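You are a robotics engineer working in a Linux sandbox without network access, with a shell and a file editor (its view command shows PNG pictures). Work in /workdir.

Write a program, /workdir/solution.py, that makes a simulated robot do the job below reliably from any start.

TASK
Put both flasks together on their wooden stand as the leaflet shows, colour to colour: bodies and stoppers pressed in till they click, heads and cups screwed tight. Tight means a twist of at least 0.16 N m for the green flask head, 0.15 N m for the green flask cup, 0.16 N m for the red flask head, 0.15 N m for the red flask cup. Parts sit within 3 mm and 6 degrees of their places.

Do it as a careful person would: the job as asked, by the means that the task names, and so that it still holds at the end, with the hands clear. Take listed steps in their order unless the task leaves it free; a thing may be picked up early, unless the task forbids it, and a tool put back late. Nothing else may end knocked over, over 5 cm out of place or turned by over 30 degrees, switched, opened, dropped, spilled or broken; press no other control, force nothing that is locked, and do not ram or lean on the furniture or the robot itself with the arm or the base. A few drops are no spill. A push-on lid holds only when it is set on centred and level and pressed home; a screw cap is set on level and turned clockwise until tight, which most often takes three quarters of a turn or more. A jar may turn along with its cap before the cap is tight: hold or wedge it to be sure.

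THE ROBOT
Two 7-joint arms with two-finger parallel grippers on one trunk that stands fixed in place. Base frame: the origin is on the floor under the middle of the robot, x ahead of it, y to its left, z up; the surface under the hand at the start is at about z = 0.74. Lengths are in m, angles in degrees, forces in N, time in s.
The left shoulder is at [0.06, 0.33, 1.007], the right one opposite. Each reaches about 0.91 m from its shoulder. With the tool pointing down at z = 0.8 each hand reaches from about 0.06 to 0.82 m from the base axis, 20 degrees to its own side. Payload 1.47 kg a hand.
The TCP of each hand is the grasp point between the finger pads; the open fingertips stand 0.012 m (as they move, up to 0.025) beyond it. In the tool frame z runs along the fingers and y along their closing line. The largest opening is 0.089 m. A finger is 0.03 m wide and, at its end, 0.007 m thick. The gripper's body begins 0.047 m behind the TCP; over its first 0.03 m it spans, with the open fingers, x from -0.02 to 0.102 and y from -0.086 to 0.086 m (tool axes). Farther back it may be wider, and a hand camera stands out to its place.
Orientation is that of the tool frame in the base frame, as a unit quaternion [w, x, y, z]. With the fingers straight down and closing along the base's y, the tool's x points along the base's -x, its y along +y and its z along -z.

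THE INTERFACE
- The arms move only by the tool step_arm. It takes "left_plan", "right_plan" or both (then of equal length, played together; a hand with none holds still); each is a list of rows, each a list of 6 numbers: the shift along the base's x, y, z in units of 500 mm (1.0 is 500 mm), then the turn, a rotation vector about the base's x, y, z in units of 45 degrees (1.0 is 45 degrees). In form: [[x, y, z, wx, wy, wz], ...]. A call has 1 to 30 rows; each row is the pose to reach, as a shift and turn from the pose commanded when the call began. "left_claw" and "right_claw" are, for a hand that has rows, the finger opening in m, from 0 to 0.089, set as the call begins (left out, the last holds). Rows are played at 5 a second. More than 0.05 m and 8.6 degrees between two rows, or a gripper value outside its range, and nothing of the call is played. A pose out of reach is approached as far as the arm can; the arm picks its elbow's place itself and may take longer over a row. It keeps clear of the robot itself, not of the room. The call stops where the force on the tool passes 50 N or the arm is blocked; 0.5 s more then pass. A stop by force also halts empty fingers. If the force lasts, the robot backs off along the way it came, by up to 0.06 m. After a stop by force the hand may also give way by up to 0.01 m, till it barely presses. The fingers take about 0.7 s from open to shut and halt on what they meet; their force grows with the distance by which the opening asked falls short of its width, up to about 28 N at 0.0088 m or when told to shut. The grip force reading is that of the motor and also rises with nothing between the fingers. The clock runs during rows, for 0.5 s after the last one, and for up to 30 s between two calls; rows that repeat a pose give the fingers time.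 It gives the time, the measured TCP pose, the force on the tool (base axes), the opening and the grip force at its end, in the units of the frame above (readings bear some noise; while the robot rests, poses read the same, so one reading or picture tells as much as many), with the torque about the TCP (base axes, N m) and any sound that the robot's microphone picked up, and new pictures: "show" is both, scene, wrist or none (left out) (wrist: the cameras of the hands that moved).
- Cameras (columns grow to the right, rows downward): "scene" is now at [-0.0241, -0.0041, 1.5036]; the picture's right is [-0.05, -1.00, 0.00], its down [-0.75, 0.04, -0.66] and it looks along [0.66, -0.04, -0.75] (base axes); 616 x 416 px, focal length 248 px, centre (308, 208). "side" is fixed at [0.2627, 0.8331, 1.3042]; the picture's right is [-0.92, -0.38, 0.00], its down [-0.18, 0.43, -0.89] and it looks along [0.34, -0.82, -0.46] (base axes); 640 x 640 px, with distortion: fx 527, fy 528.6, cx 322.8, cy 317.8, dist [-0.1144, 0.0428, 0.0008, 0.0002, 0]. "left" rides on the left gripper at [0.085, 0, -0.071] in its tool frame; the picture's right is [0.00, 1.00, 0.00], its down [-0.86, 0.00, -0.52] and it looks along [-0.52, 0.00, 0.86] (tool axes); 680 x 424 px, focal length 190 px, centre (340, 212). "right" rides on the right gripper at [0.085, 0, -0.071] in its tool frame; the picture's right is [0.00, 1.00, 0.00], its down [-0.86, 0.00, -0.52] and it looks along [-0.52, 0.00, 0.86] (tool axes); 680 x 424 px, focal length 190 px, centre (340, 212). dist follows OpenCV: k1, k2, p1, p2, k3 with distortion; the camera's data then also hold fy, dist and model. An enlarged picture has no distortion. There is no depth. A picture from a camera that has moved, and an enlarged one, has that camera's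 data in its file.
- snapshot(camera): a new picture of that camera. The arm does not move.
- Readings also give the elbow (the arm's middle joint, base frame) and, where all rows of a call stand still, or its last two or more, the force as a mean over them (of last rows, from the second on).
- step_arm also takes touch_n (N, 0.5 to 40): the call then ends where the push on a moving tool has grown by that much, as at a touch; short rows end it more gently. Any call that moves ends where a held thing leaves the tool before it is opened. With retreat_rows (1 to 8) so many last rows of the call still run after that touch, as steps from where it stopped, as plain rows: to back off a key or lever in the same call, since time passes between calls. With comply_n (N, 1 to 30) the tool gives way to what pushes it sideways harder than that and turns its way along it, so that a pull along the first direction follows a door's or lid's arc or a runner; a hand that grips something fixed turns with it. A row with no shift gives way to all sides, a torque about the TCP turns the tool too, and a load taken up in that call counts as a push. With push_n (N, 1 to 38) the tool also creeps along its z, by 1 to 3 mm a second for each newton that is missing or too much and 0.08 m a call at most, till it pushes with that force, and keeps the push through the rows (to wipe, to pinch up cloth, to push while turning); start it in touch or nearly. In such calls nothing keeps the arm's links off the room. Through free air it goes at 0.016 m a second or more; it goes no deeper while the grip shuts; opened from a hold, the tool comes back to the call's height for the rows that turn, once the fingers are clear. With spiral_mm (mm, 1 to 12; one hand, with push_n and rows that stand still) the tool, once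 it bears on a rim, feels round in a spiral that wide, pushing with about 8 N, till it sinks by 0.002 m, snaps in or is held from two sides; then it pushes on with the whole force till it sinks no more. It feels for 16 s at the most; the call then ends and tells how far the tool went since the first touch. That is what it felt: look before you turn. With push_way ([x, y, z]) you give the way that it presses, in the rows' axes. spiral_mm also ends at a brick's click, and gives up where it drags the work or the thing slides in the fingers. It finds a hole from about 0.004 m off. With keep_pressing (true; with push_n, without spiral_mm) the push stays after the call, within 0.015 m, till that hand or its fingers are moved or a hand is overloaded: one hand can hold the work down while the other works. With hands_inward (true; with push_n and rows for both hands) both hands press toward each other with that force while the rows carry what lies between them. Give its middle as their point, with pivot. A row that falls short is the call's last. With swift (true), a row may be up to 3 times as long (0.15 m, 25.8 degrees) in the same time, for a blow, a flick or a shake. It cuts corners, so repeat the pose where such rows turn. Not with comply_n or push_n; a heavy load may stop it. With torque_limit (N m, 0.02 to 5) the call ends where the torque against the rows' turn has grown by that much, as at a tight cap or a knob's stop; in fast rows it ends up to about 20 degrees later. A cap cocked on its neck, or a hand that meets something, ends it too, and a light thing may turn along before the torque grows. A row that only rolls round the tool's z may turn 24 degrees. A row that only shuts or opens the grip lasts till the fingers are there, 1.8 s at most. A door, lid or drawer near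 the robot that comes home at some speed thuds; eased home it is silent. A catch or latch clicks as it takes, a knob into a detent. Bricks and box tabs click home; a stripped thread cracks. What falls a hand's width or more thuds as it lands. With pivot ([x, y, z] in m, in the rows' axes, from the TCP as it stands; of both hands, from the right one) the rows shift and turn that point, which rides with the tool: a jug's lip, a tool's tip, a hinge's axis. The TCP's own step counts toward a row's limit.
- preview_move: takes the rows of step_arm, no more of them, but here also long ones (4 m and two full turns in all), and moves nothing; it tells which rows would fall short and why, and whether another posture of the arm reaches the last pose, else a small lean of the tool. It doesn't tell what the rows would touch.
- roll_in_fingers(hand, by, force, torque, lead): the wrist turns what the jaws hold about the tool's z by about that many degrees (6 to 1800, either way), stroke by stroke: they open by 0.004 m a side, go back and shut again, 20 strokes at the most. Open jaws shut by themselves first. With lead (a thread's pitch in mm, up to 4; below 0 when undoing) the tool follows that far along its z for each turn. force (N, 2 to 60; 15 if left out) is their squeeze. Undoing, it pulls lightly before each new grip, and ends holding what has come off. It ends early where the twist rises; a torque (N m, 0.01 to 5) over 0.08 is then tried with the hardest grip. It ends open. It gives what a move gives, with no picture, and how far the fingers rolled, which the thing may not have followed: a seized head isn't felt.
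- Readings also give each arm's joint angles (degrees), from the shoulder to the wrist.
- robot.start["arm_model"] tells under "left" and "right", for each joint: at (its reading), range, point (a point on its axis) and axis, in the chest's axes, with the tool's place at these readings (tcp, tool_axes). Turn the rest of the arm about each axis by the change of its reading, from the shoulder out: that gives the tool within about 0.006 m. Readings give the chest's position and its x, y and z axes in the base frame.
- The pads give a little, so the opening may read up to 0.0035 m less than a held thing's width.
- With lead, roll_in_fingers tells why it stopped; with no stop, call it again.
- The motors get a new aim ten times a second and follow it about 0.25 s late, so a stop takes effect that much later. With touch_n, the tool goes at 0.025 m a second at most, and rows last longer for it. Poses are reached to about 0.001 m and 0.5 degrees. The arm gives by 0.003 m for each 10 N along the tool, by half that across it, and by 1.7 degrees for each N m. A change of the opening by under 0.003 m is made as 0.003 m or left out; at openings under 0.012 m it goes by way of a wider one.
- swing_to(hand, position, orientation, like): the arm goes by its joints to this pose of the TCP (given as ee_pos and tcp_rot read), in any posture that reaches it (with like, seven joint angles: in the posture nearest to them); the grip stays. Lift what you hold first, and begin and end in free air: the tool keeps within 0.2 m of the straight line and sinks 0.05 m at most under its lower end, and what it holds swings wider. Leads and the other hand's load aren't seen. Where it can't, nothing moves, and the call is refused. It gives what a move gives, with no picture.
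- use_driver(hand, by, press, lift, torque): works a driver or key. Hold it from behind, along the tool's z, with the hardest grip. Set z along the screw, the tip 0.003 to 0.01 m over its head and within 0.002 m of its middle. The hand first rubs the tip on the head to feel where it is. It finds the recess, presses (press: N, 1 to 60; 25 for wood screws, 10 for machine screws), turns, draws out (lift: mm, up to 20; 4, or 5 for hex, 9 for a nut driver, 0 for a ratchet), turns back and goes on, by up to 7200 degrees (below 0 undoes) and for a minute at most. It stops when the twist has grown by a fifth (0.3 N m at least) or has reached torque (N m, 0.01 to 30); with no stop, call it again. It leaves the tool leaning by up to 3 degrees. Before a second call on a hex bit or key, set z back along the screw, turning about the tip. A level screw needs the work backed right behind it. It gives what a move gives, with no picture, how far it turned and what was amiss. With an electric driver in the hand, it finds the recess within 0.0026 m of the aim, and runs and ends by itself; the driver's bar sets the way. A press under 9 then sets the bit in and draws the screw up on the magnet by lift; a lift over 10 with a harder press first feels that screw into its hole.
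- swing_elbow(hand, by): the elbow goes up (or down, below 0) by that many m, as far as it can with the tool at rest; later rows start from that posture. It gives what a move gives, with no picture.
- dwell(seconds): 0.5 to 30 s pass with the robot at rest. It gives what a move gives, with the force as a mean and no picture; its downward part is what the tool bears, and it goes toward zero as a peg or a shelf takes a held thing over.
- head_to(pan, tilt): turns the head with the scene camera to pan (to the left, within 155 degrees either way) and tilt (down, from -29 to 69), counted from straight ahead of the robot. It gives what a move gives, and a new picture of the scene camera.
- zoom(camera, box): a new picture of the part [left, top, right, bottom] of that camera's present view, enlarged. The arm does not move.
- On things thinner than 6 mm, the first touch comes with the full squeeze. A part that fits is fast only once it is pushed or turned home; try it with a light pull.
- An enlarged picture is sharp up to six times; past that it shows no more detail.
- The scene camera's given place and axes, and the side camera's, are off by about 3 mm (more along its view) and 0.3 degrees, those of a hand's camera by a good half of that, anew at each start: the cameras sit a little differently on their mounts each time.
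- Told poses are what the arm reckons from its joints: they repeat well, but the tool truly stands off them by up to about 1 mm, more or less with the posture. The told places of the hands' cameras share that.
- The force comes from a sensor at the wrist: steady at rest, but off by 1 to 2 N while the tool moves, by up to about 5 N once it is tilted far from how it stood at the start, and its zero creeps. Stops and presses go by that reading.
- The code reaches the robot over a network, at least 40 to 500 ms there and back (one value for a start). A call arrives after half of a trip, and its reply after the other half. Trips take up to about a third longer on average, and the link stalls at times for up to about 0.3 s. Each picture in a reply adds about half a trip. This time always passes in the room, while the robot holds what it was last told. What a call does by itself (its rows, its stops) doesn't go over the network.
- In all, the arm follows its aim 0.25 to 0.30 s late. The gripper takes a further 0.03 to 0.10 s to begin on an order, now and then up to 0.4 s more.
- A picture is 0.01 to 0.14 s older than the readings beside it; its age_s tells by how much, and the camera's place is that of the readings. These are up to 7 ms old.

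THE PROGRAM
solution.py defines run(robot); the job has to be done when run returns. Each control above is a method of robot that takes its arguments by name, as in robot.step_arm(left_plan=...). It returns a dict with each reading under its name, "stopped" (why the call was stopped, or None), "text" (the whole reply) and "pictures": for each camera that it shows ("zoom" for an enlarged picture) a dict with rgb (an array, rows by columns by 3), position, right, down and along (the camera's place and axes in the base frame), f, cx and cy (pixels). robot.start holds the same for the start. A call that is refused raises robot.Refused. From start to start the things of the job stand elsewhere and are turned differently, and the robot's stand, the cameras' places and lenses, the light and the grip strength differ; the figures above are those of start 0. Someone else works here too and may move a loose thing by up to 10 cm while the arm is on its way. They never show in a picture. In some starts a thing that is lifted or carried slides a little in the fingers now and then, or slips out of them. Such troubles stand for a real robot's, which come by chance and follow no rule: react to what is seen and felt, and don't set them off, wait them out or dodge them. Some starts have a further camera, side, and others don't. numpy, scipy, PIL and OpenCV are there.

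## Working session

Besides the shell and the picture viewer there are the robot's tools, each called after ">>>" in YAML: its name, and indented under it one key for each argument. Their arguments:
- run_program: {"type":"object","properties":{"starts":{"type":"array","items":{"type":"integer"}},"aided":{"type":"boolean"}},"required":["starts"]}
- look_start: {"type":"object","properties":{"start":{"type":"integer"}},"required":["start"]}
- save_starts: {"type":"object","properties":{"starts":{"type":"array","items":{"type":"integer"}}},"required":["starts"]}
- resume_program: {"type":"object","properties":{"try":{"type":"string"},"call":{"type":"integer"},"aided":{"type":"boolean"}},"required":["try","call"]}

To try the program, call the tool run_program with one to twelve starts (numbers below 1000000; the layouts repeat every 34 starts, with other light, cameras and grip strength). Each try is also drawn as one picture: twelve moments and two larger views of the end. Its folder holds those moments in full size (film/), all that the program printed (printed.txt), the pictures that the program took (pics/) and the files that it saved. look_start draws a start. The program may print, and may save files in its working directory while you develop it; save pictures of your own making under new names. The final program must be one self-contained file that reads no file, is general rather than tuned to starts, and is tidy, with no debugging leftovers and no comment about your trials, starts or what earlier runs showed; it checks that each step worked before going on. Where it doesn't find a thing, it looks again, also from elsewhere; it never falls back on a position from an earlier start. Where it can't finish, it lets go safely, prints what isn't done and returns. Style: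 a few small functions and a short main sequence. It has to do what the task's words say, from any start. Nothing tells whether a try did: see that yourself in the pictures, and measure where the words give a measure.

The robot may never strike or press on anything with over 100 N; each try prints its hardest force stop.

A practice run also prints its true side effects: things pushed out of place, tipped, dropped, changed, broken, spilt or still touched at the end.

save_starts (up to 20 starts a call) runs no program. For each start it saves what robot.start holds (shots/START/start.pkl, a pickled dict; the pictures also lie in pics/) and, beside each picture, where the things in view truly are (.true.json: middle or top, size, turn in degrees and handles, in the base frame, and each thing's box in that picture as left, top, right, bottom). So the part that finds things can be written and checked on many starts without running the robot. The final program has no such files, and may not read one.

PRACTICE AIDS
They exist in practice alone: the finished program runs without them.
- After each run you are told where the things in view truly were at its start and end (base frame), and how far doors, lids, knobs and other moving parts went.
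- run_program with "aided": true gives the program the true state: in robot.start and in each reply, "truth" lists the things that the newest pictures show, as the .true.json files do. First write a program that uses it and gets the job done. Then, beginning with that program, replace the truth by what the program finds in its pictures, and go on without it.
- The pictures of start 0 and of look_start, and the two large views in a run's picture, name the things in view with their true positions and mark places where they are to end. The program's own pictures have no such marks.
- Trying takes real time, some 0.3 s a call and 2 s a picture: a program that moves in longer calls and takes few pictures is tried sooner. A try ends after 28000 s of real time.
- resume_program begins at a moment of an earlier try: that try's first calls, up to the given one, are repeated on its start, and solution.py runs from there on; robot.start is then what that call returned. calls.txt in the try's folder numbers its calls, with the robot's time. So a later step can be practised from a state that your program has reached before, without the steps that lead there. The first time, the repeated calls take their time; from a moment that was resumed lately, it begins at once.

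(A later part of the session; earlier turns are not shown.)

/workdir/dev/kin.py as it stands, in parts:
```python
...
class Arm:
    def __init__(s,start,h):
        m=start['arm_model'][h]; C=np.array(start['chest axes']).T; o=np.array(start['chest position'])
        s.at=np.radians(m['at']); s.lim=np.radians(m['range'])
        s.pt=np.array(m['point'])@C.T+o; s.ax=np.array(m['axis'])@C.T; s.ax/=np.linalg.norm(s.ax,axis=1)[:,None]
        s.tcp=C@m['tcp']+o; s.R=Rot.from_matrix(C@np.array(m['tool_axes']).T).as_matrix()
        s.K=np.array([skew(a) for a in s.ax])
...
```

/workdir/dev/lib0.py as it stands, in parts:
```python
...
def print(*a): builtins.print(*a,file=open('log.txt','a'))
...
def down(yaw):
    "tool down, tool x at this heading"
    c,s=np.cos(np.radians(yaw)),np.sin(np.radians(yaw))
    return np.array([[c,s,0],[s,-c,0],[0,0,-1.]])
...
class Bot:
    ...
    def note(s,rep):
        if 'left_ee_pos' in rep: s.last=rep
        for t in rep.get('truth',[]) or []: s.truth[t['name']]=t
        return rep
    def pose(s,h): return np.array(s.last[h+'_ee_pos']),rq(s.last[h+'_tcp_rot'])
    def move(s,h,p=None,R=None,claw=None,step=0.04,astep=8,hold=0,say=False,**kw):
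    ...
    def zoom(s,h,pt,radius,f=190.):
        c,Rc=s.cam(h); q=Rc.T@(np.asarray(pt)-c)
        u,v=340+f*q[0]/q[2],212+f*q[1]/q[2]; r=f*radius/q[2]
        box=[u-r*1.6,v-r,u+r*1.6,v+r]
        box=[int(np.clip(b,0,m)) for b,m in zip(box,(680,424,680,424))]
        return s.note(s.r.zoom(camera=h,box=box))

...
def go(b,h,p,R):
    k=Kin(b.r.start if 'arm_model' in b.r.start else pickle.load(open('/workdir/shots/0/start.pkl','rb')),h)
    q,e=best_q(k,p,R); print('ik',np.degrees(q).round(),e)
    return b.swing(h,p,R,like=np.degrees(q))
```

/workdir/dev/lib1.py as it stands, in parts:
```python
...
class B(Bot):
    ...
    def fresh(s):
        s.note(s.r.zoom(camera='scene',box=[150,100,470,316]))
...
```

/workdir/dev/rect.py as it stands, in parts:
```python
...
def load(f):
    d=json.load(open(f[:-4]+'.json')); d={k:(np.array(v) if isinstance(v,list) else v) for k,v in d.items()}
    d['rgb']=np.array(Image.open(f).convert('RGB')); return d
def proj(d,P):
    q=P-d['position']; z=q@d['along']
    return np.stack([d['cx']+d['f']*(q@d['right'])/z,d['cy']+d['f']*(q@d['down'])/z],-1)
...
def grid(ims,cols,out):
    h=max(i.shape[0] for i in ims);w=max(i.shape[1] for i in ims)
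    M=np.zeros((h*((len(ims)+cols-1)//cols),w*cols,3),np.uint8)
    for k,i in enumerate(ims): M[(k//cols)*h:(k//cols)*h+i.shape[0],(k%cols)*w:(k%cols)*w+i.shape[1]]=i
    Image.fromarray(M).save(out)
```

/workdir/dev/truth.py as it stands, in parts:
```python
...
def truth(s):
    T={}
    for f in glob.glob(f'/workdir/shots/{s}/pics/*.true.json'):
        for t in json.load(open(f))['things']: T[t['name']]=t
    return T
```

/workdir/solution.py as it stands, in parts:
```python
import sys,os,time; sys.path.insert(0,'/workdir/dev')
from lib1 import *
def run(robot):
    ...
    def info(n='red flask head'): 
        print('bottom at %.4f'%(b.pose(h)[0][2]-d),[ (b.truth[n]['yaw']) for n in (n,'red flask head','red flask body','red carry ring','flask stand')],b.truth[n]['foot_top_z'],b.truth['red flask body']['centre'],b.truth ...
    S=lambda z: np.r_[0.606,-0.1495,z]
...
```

View /workdir/pics/m.png

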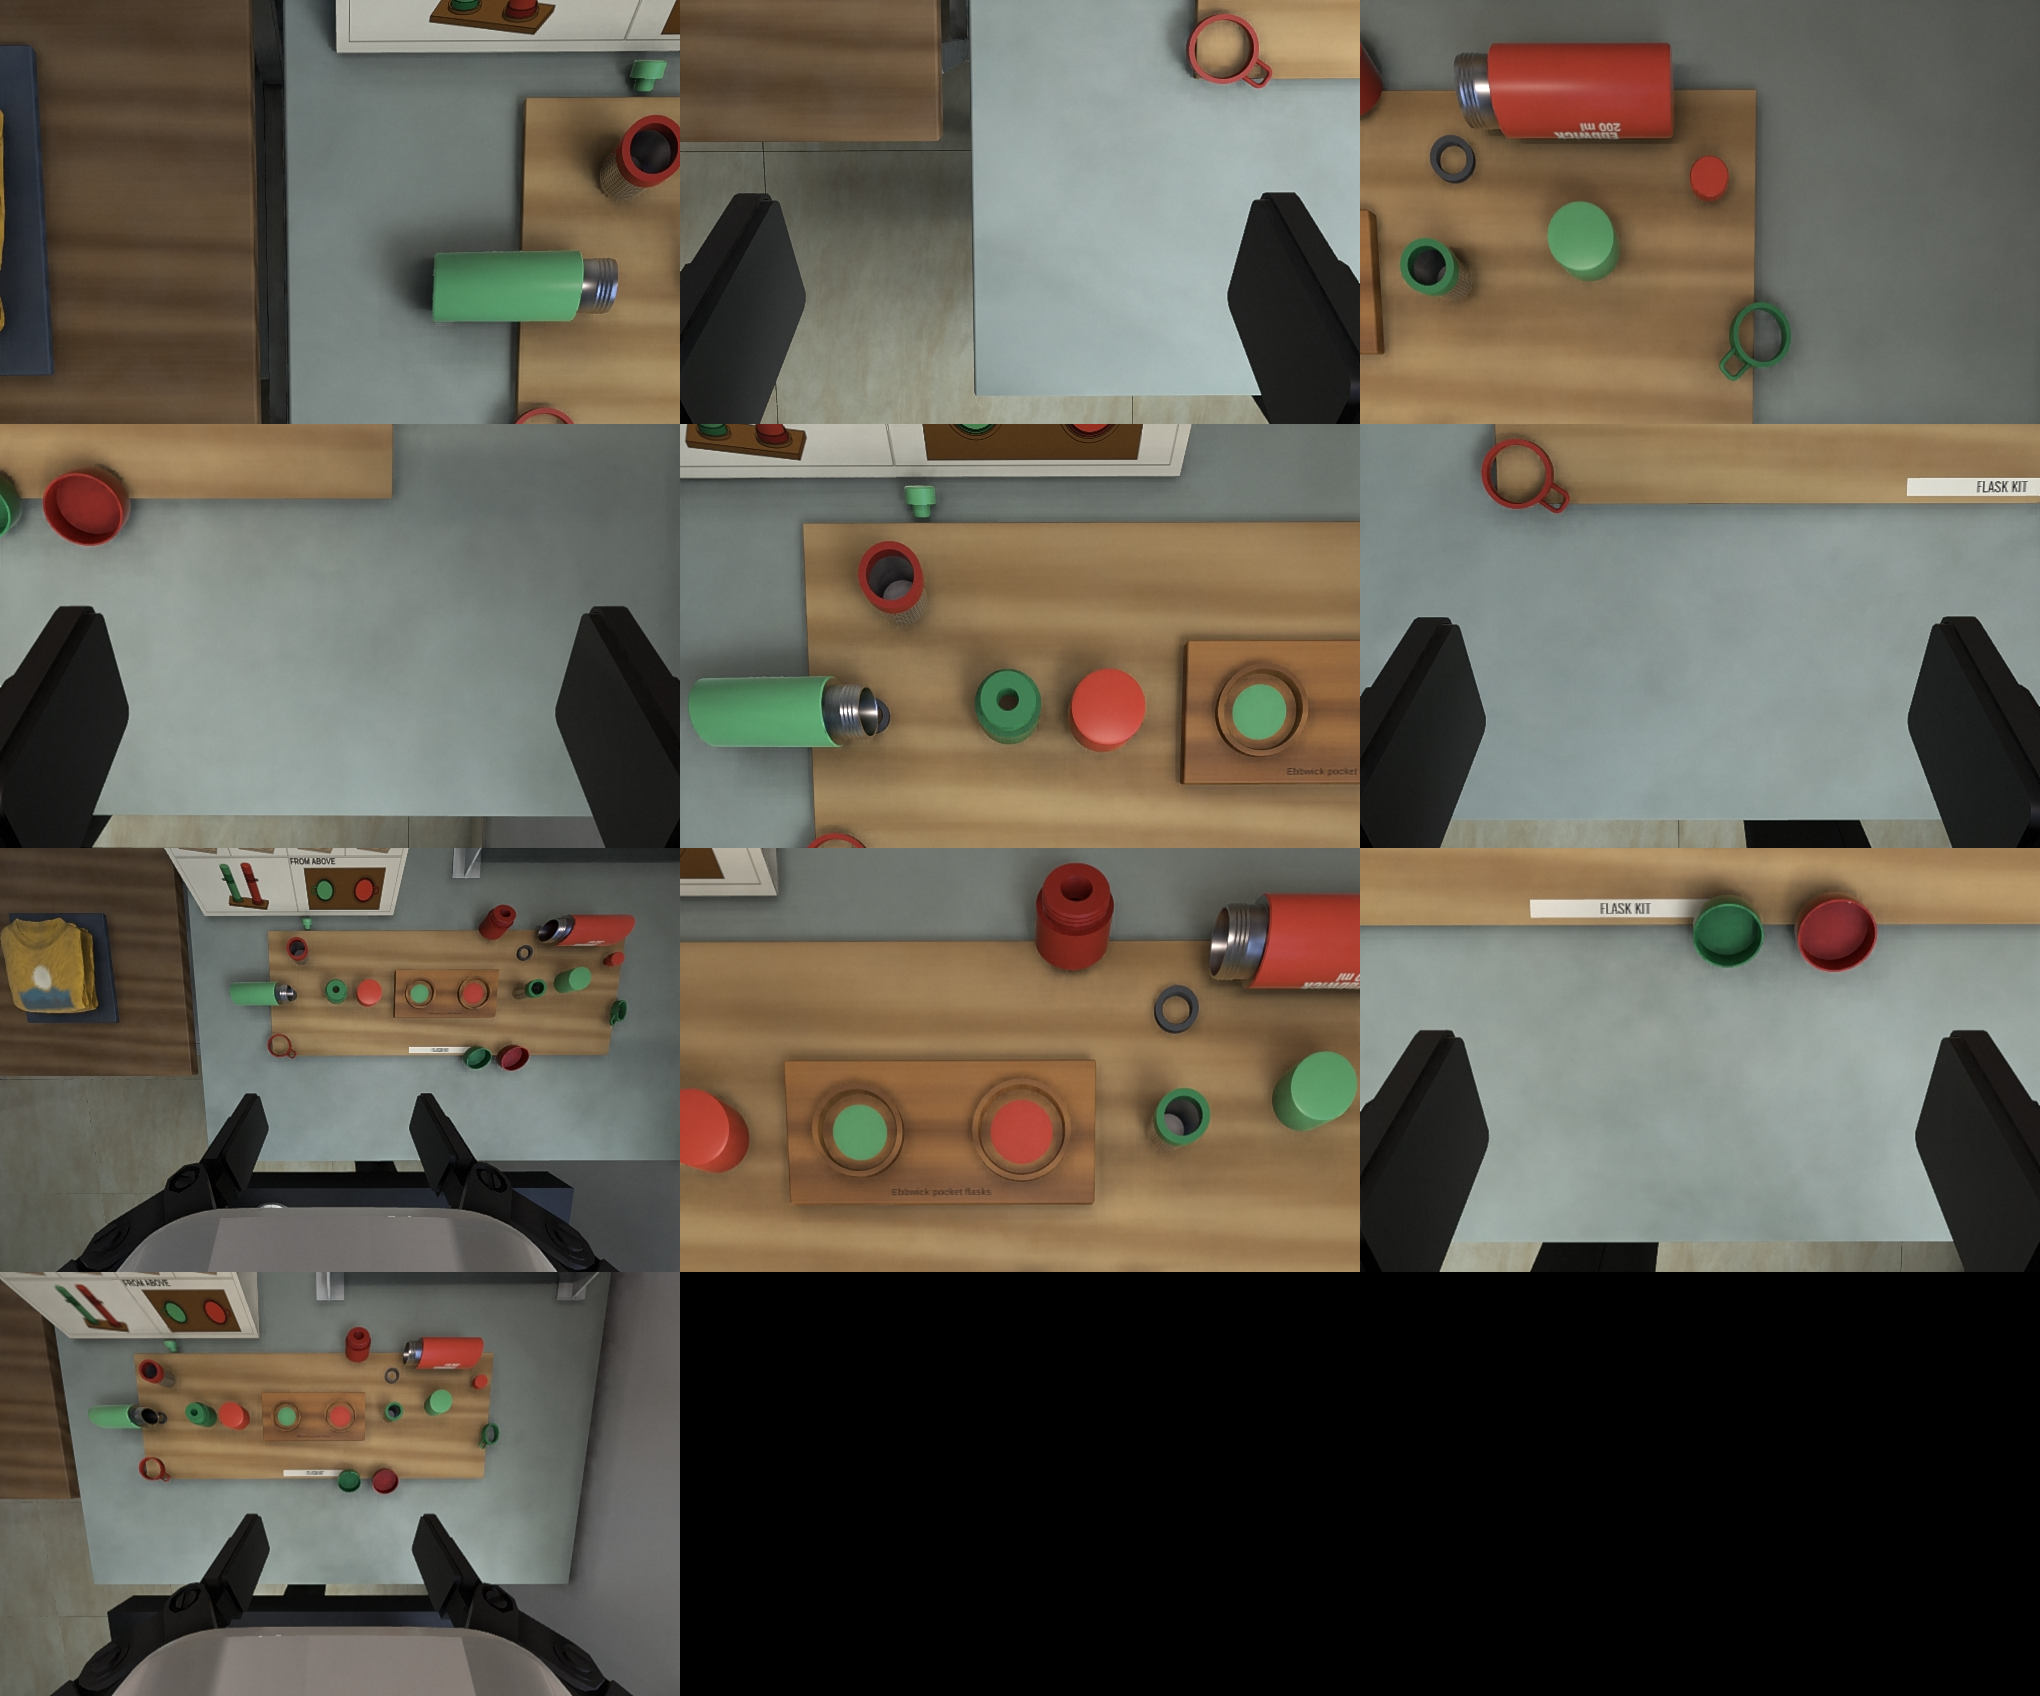

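```bash
cd /workdir; cat > /tmp/v.py <<'EOF'
import sys,pickle; sys.path.insert(0,'/workdir/dev')
from rect import *; from truth import truth
ims=[]
for s in range(35,47):
    d=pickle.load(open(f'runs/009_start{s}/survey.pkl','rb')); T=truth(s%34); c=T['flask stand']['centre']
    S=0.6
    Y,X=np.meshgrid(np.arange(800,-800,-1/S),np.arange(1100,150,-1/S))
    P=np.stack([X/1000,Y/1000,0*X+0.74],-1); out=np.zeros(X.shape+(3,),np.uint8)
    for k,m in ((6,Y>0),(9,Y<=0)):
        p=d['pics'][k][1]; uv=(proj(p,P)-0.5).astype(np.float32); im=cv2.remap(p['rgb'],uv[...,0],uv[...,1],cv2.INTER_CUBIC); out[m]=im[m]
    out=out[:420].copy()
    for x in range(500,1100,100): cv2.line(out,(0,int((1100-x)*S)),(12,int((1100-x)*S)),(255,255,0)); cv2.putText(out,str(x),(12,int((1100-x)*S)+4),0,0.35,(255,255,0))
    for y in range(-700,800,100): cv2.line(out,(int((800-y)*S),0),(int((800-y)*S),8),(255,255,0)); cv2.putText(out,str(y),(int((800-y)*S)-10,18),0,0.35,(255,255,0))
    cv2.putText(out,f'{s%34} {c}',(400,400),0,0.6,(255,255,0))
    ims.append(out)
grid(ims[:8],2,'pics/m.png')
EOF
python3 /tmp/v.py
```

```text
(no output)
```

View /workdir/pics/m.png

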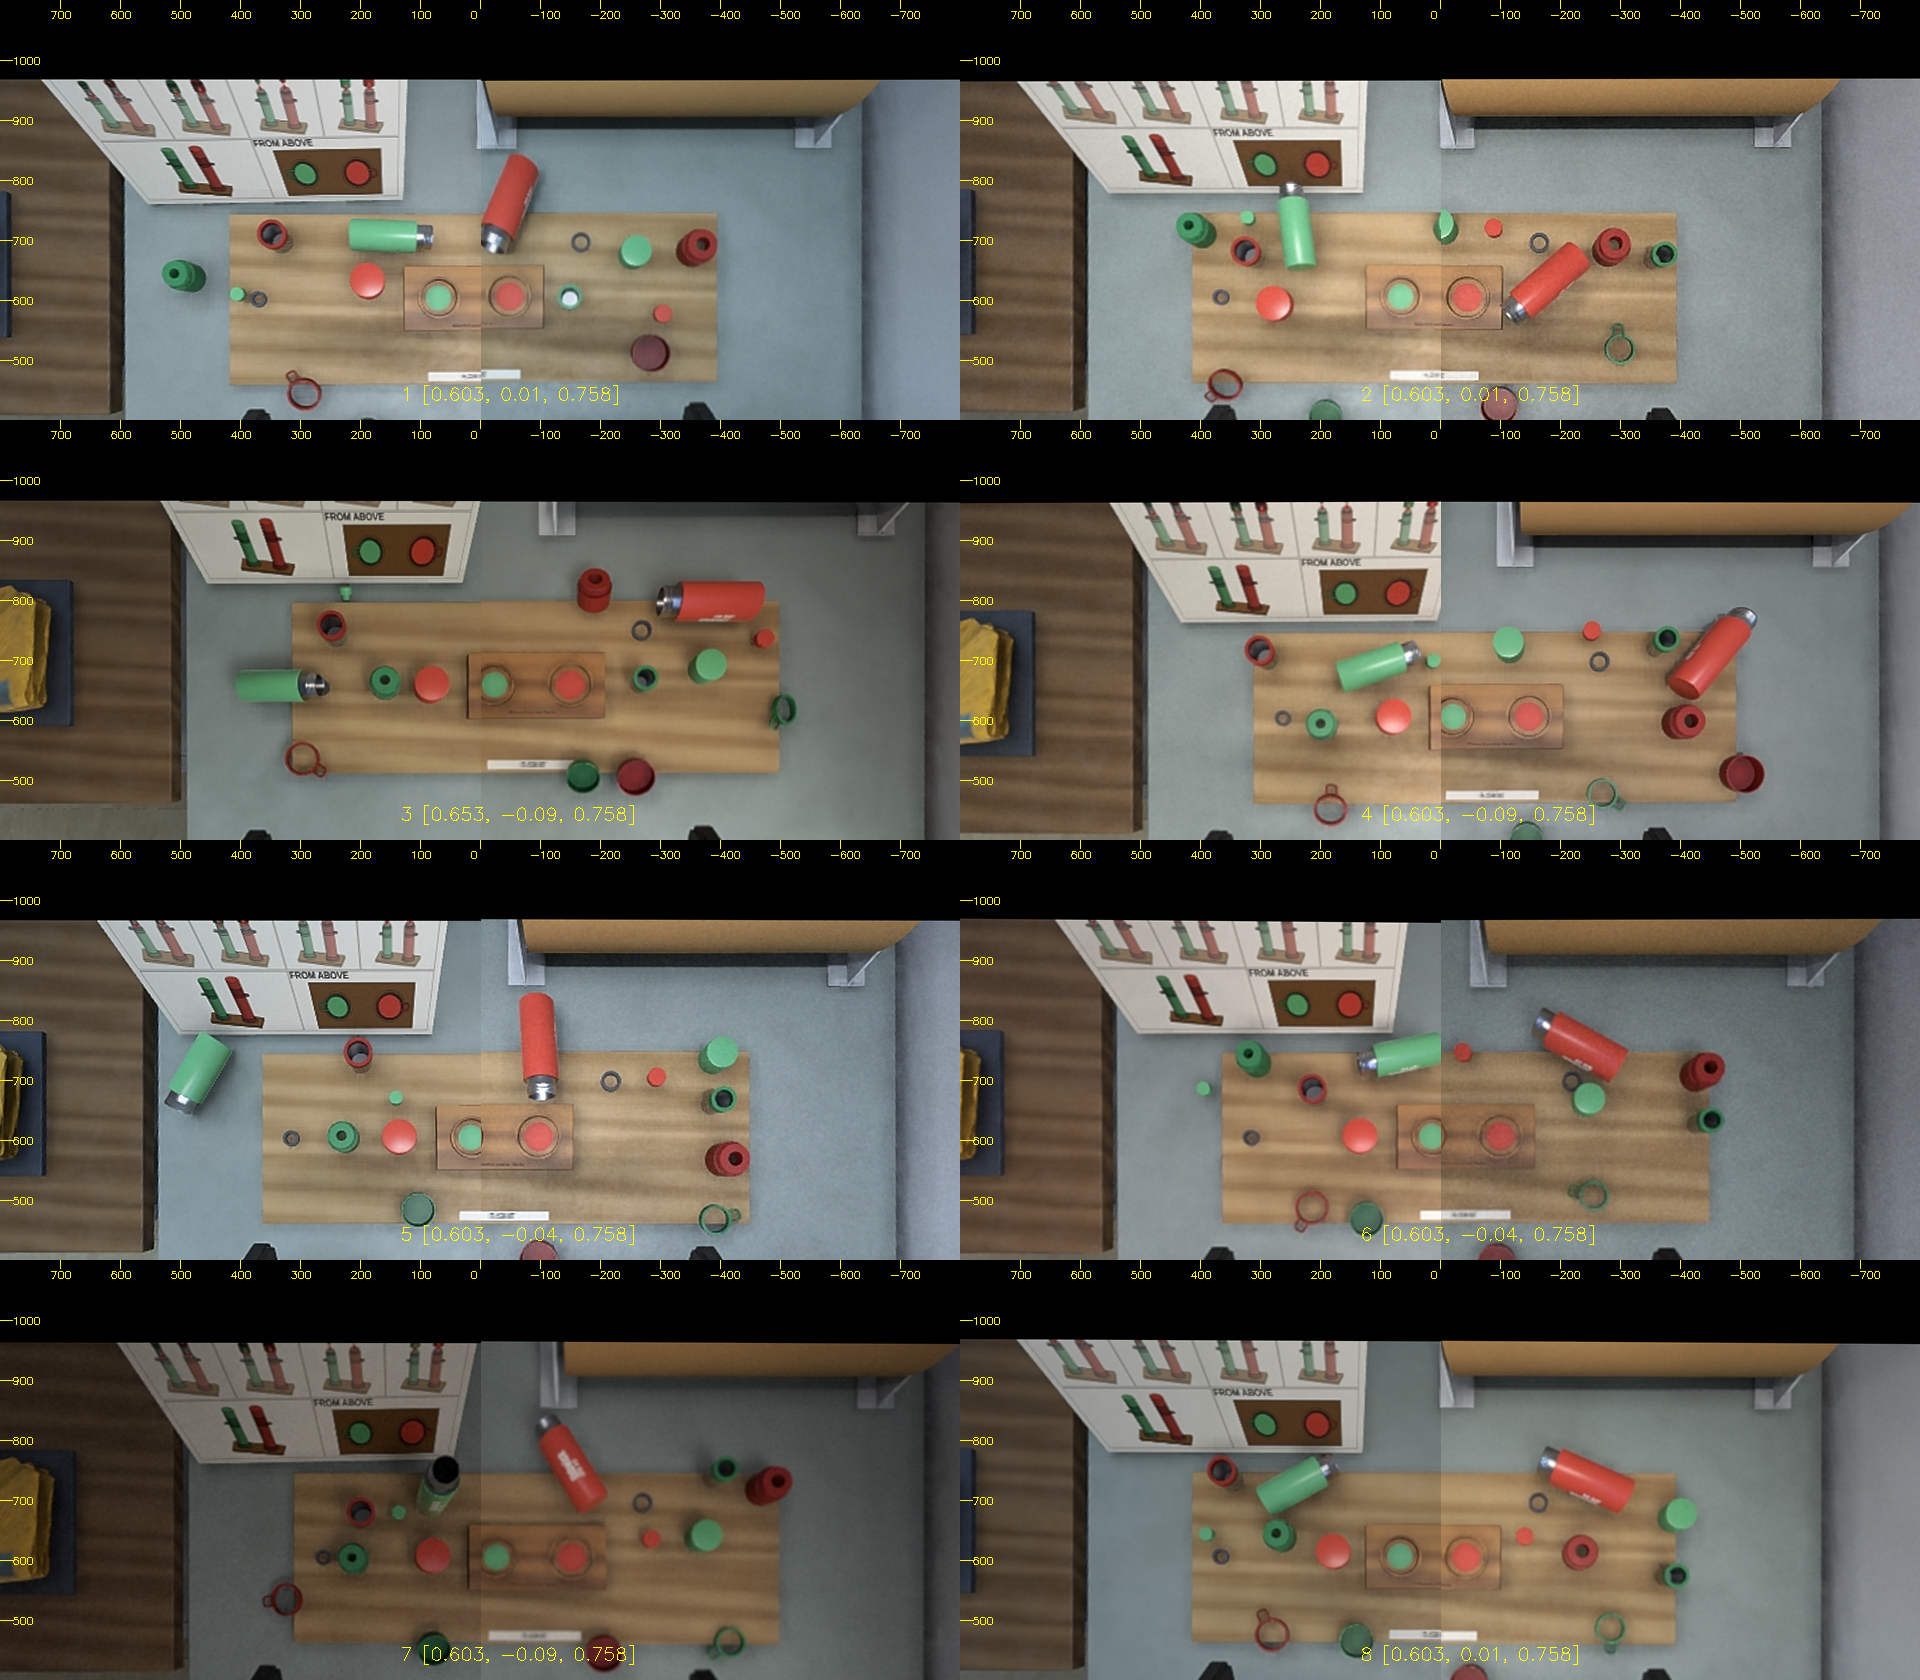

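```bash
cd /workdir; cat > dev/vis.py <<'EOF'
import numpy as np, cv2
from scipy.spatial.transform import Rotation
MM = 0.001
UP = np.array([0.0, 0.0, 1.0])
def unit(v):
    v = np.asarray(v, float)
    return v / np.linalg.norm(v, axis=-1, keepdims=True)
def turn(axis, degrees):
    return Rotation.from_rotvec(unit(axis) * np.radians(degrees)).as_matrix()
def frame(z, x=None):
    z = unit(z)
    if x is None:
        x = np.eye(3)[np.argmin(np.abs(z))]
    x = unit(x - z * (x @ z))
    return np.column_stack([x, np.cross(z, x), z])

class Shape:
    def __init__(self, outline, bare=()):
        self.a = np.array(outline, float) * MM
        self.b = np.roll(self.a, -1, axis=0)
        self.painted = ~np.isin(np.arange(len(outline)), bare)
        self.radius, self.height = self.a.max(0)
        d = unit(self.b - self.a)
        self.normal = np.column_stack([d[:, 1], -d[:, 0]])
    def cast(self, origin, rays):
        """first hit"""
        (r0, z0), (dr, dz) = self.a.T, (self.b - self.a).T
        flat = np.abs(dz) < 1e-9
        k = dr / np.where(flat, 1, dz)
        rz = rays[:, 2:]
        c = r0 + k * (origin[2] - z0)
        flat2 = (rays[:, :2] ** 2).sum(1, keepdims=True); mix = rays[:, :2] @ origin[:2, None]; o2 = origin[:2] @ origin[:2]
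        A, B, C = flat2 - (k * rz) ** 2, mix - c * k * rz, o2 - c * c
        with np.errstate(all='ignore'):
            t = np.where(flat, (z0 - origin[2]) / rz, (-B - np.sign(dz) * np.sqrt(B * B - A * C)) / A)
            u = np.where(flat, (np.sqrt(flat2 * t * t + 2 * mix * t + o2) - r0) / dr, (origin[2] + t * rz - z0) / dz)
            t = np.where((u >= 0) & (u <= 1) & (t > 0), t, np.inf)
        return t.min(1), t.argmin(1)
    def contours(self, eye, n=48):
        """points, tangents, outward, id"""
        ang = np.arange(n) * 2 * np.pi / n
        out = np.column_stack([np.cos(ang), np.sin(ang), 0 * ang]); along = np.cross(UP, out)
        P, T, N, I = [], [], [], []
        for i, ((r, z), (r1, z1)) in enumerate(zip(self.a, self.b)):
            if r == 0: continue
            nr, nz = self.normal[i] + self.normal[i - 1]
            P.append(out * r + UP * z); T.append(along); N.append(out * nr + UP * nz); I.append(np.full(n, i))
            if r == r1 and z1 - z > 5 * MM and np.hypot(*eye[:2]) > r:
                zs = np.arange(z + 1.5 * MM, z1 - MM, 3 * MM)[:, None]
                for side in (-1, 1):
                    a = np.arctan2(eye[1], eye[0]) + side * np.arccos(r / np.hypot(*eye[:2]))
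                    o = np.array([np.cos(a), np.sin(a), 0])
                    P.append(o * r + UP * zs); T.append(UP + 0 * zs); N.append(o + 0 * zs); I.append(np.full(len(zs), 100+i))
        return [np.concatenate(v) for v in (P, T, N, I)]

class Part:
    def __init__(self, shape, p, axis=UP):
        self.shape, self.p, self.R = shape, np.array(p, float), frame(axis)
    def cast(self, eye, rays):
        return self.shape.cast((eye - self.p) @ self.R, rays @ self.R)

class View:
    def __init__(self, pic):
        self.eye = np.array(pic['position'], float)
        self.R = Rotation.from_matrix(np.column_stack([pic['right'], pic['down'], pic['along']])).as_matrix()
        self.f, self.c = pic['f'], np.array([pic['cx'], pic['cy']]) - 0.5
        self.rgb = pic['rgb']
        g = cv2.GaussianBlur(np.log(self.rgb.astype(np.float32) + 15), (0, 0), 0.8)
        gx, gy = cv2.Sobel(g, -1, 1, 0) / 8, cv2.Sobel(g, -1, 0, 1) / 8
        self.tensor = np.dstack([(gx * gx - gy * gy).mean(2), 2 * (gx * gy).mean(2)])
        self.size = np.array(g.shape[1::-1])
    def project(self, P):
        q = (P - self.eye) @ self.R
        return self.c + self.f * q[..., :2] / np.maximum(q[..., 2:], 1e-3)
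    def edges(self, uv, n, reach):
        s = np.arange(-reach - 1, reach + 2, dtype=float)
        at = (uv[:, None] + n[:, None] * s[:, None]).astype(np.float32)
        t = cv2.remap(self.tensor, at[..., 0], at[..., 1], cv2.INTER_LINEAR)
        g = np.sqrt(np.maximum(t[..., 0] * (n[:, :1] ** 2 - n[:, 1:] ** 2) + t[..., 1] * 2 * n[:, :1] * n[:, 1:], 0))
        lo, mid, hi = g[:, :-2], g[:, 1:-1], g[:, 2:]
        peak = (mid > lo) & (mid >= hi)
        return s[1:-1] + np.where(peak, (hi - lo) / (2 * (2 * mid - lo - hi) + 1e-9), 0), peak * mid ** 2 / (mid ** 2 + 0.015 ** 2)

def visible(part, view, others=()):
    P, T, N, I = part.shape.contours((view.eye - part.p) @ part.R)
    P, T, N = P @ part.R.T + part.p, T @ part.R.T, N @ part.R.T
    rays = P + 0.15 * MM * N - view.eye
    uv = view.project(P)
    ok = ((uv > 3) & (uv < view.size - 4)).all(1)
    for o in (part, *others):
        ok &= o.cast(view.eye, rays)[0] > 1
    P, T, uv, I = P[ok], T[ok], uv[ok], I[ok]
    t = unit(view.project(P + 0.1 * MM * T) - uv)
    return P, uv, np.column_stack([t[:, 1], -t[:, 0]]), I

def fit(part, views, others=(), search=3 * MM, prior=(20 * MM, 20 * MM, 20 * MM, 0.3, 0.3), rounds=5):
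    total = np.zeros(5); W = np.diag(1 / np.square(prior))
    for reach in np.geomspace(search, 0.35 * MM, rounds):
        rows = []
        mid = part.p + part.R[:, 2] * part.shape.height / 2
        for v in views:
            P, uv, n, I = visible(part, v, others)
            if len(P) < 5: continue
            scale = v.f / ((mid - v.eye) @ v.R[:, 2])
            moves = [*np.eye(3), np.cross(part.R[:, 0], P - mid), np.cross(part.R[:, 1], P - mid)]
            J = np.column_stack([((v.project(P + 1e-5 * m) - uv) * n).sum(1) * 1e5 for m in moves])
            sigma = max(reach * scale, 0.7)
            rows.append((J, *v.edges(uv, n, int(2.5 * sigma) + 1), sigma))
        x = np.zeros(5)
        for _ in range(6):
            H, g, support = W.copy(), -W @ total, []
            for J, s, w, sigma in rows:
                w = w * np.exp(-0.5 * ((s - (J @ x)[:, None]) / sigma) ** 2)
                support.append(w.max(1))
                w = w / (w.sum(1, keepdims=True) + 0.3) / (3*sigma) ** 2
                H += J.T @ (J * w.sum(1, keepdims=True)); g += J.T @ (w * s).sum(1)
            x = np.linalg.solve(H, g)
        total += x
        part.R = part.R @ Rotation.from_rotvec([x[3], x[4], 0]).as_matrix()
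        part.p = mid + x[:3] - part.R[:, 2] * part.shape.height / 2
    return np.concatenate(support).mean() if rows else 0
EOF
cat > dev/geo.py <<'EOF'
from vis import *
def shapes(e,L):
    S=lambda o,bare=(): Shape([(r+e if r else 0,z) for r,z in o],bare)
    return dict(
     boot=S([(0,0),(25.5,0),(27,2),(27,20),(24.8,20),(24.8,2.5),(0,2.5)]),
     body=S([(0,0),(23,0),(24,1.5),(24,L-23.5),(19,L-23.5),(19,L),(17,L),(17,10),(0,10)],(3,4,5,6,7)),
     ring=S([(20,0),(24,0),(24,9),(20,9)]),
     strainer=S([(0,0),(13.3,0),(15.3,4.5),(15.3,35),(18.2,35),(18.2,44),(13,44),(13,35),(13,3),(0,3)],(0,1,2,7,8)),
     head=S([(20.8,0),(24,0),(24,27),(19.7,27),(19.7,37),(18.5,38),(7,38),(7,24),(20.8,24)]),
     stopper=S([(0,0),(6.5,0),(6.5,8),(11,8),(11,17),(10,18),(0,18)]),
     cup=S([(20.8,0),(24,0),(24,29),(23,30),(0,30),(0,28),(20.8,28)]))
SH={'green':shapes(0,124),'red':shapes(3,142)}
def kind(name):
    c='green' if 'green' in name or 'small' in name else 'red'
    return c,name.split()[-1]
def draw(v,parts,scale=2,gain=1.5,others=()):
    im=cv2.resize(v.rgb,None,fx=scale,fy=scale,interpolation=cv2.INTER_CUBIC); im=(255*(im/255.)**(1/gain)).astype(np.uint8)
    for p in parts:
        P,uv,n,I=visible(p,v,[o for o in list(parts)+list(others) if o is not p])
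        for u in uv: cv2.circle(im,tuple(np.round(((u+0.5)*scale-0.5)*16).astype(int)),16,(0,255,255),-1,cv2.LINE_AA,4)
    return im
EOF
cat > /tmp/t.py <<'EOF'
import sys,time; sys.path.insert(0,'/workdir/dev')
from geo import *; from rect import load,grid
np.set_printoptions(precision=4,suppress=True)
ims=[]
for f,c,k,p in (('011_start0/pics/043_zoom','red','body',[0.605,-0.149,0.7635]),('011_start0/pics/019_zoom','red','boot',[0.603,-0.15,0.761]),('012_start0/pics/094_zoom','red','ring',[0.357,0.096,0.74]),('015_start0/pics/246_zoom','red','head',[0.606,-0.15,0.893])):
    v=View(load('runs/'+f+'.png')); P=Part(SH[c][k],p); t=time.time(); s=fit(P,[v],prior=(.02,.02,.02,.01,.01)); print(k,P.p,P.R[:,2],s,time.time()-t); ims.append(draw(v,[P],1.5))
grid(ims,2,'pics/m.png')
EOF
python3 /tmp/t.py
```

```text
body [ 0.6046 -0.1483  0.7632] [-0.0026  0.002   1.    ] 0.5660790744208987 0.01317143440246582
boot [ 0.6033 -0.1489  0.7641] [-0.002 -0.001  1.   ] 0.7255307034677793 0.010567188262939453
ring [0.3545 0.0986 0.7361] [ 0.0011 -0.0016  1.    ] 0.9001069770501093 0.008194208145141602
head [ 0.6055 -0.1471  0.8957] [-0.0012  0.0026  1.    ] 0.671085153871978 0.009941577911376953
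```

View /workdir/pics/m.png

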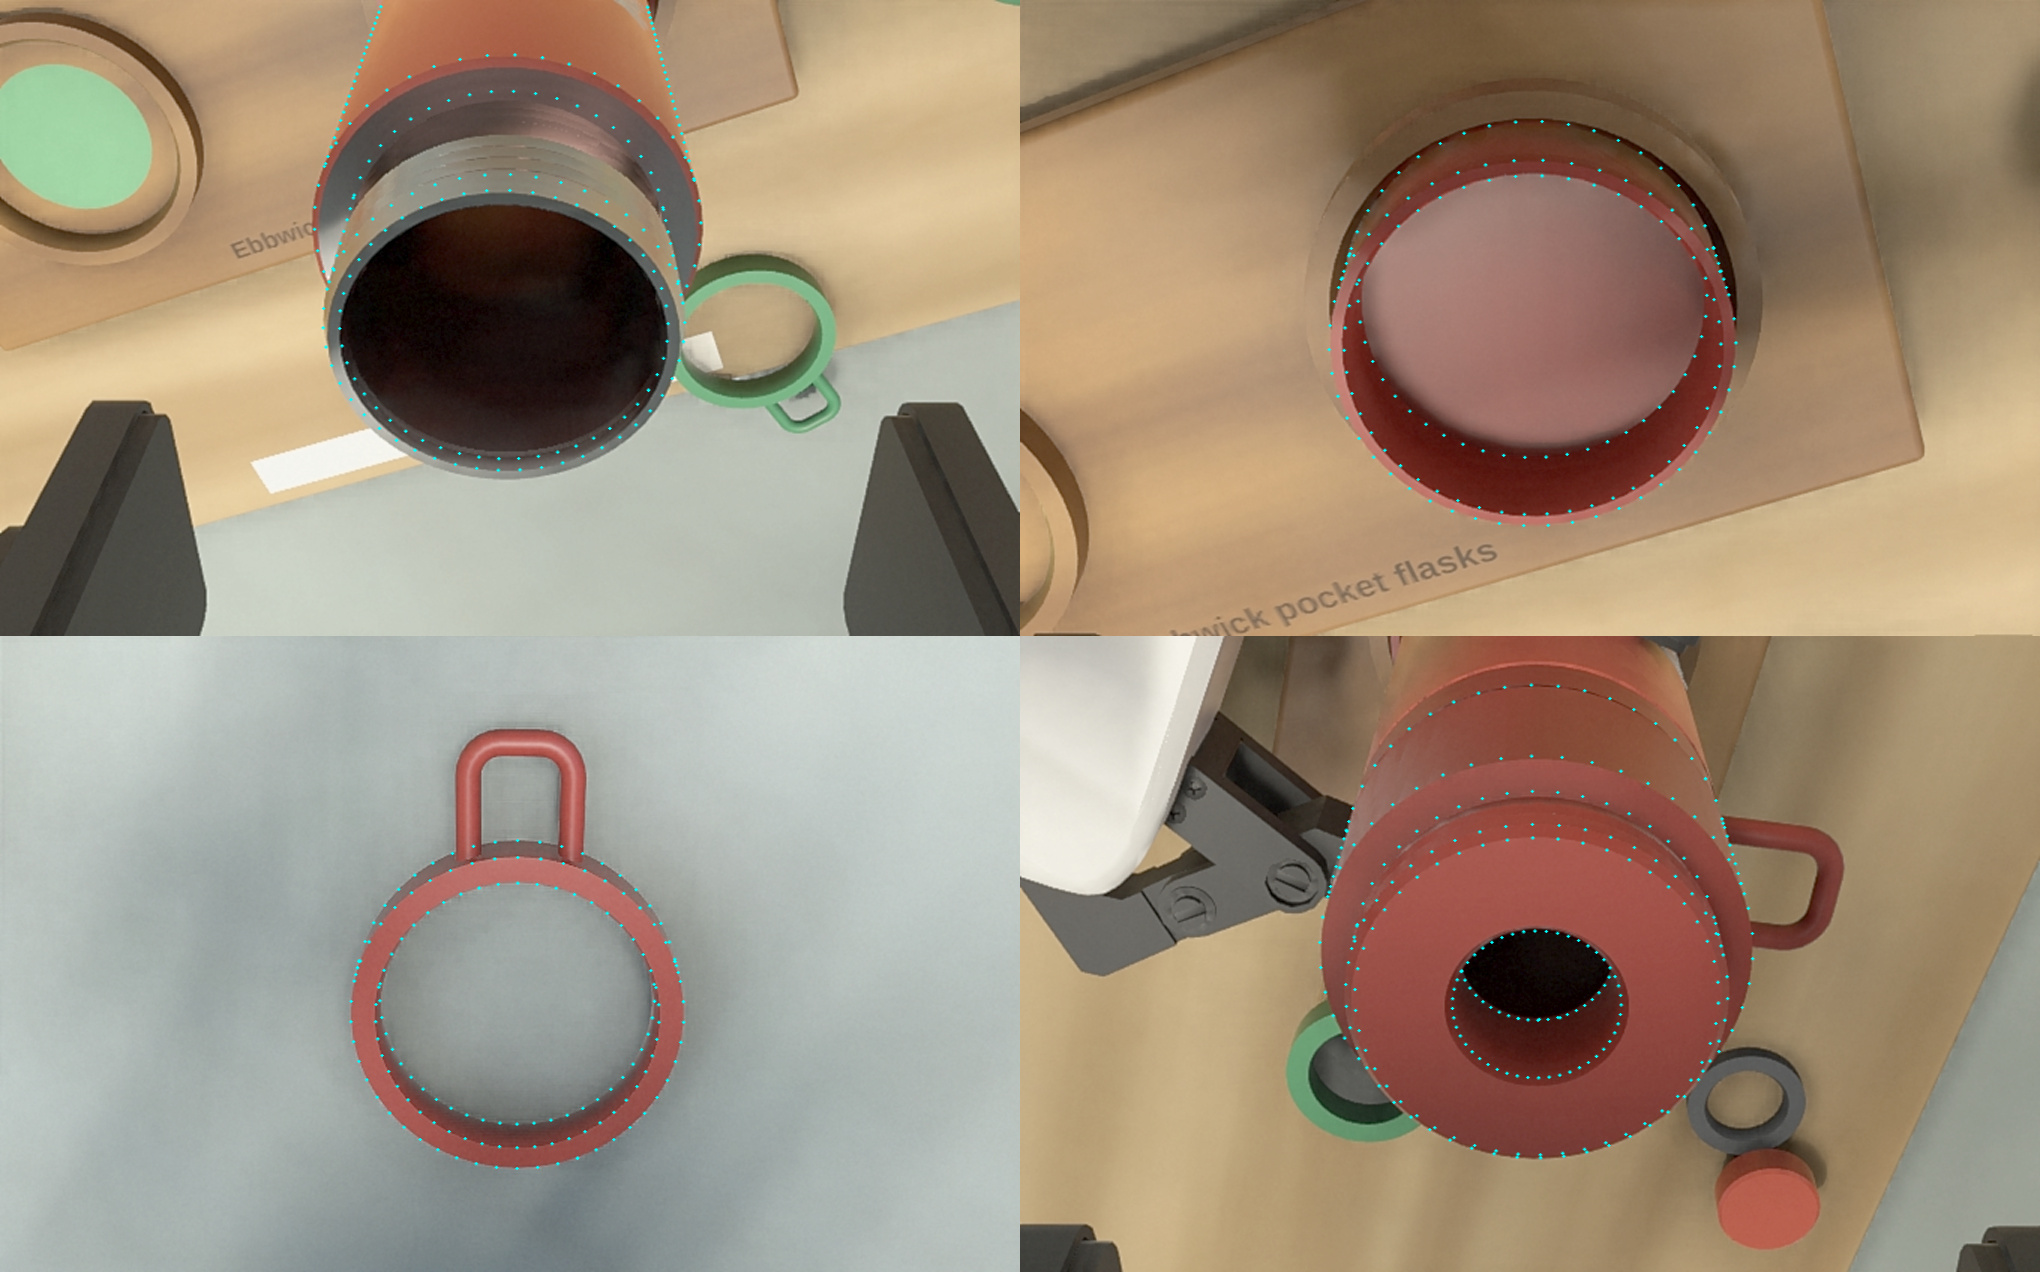

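```bash
cd /workdir; cat > solution.py <<'EOF'
import sys,os,time; sys.path.insert(0,'/workdir/dev')
from lib1 import *
def run(robot):
    b=B(robot); out=[]
    def shot(h,name,pt,r):
        rep=b.zoom(h,pt,r); out.append(dict(hand=h,name=name,pic=rep['pictures']['zoom'],pose=b.pose(h),truth=dict(b.truth)))
    go(b,'left',[0.42,0.45,1.0],down(0)); go(b,'right',[0.42,-0.45,1.0],down(0)); b.fresh(); b.note(robot.snapshot(camera='left')); b.note(robot.snapshot(camera='right'))
    C=b.T('flask stand')
    for h,sg in (('left',1),('right',-1)):
        D=C+[0,0.06*sg,0.003]
        for yaw,z,off in ((0,0.87,0),(-90,0.87,0),(-45*sg,0.97,0),(90,0.87,0),(0,0.87,0.07),(-150*sg,0.87,0)):
            R=down(yaw); b.move(h,[D[0]-off,D[1],z],R,astep=8,claw=0.089,hold=1); shot(h,'disc',D,0.04)
        b.move(h,[D[0],D[1],0.9],down(0),hold=1)
        for dx in (0.3,0.3,0.3,-0.3,-0.3,-0.3):
            b.note(robot.step_arm(**{h+'_plan':[[dx/500,dx/700,0,0,0,0]]*2})); shot(h,'fine',D,0.03)
        for n in list(b.truth):
            if 'stand' in n or 'board' in n: continue
            P=b.T(n)
            if (P[1]>C[1])!=(sg>0): continue
            r=max(b.truth[n]['size'])*0.75
            for off in (0.0,0.09):
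                x=min(P[0]-off,0.66); b.move(h,[x,P[1],0.86],down(0),hold=1); shot(h,n,P,r)
        b.move(h,[0.42,0.45*sg,1.0],down(0))
    pickle.dump(out,open('close.pkl','wb'))
EOF
```

```text
(no output)
```

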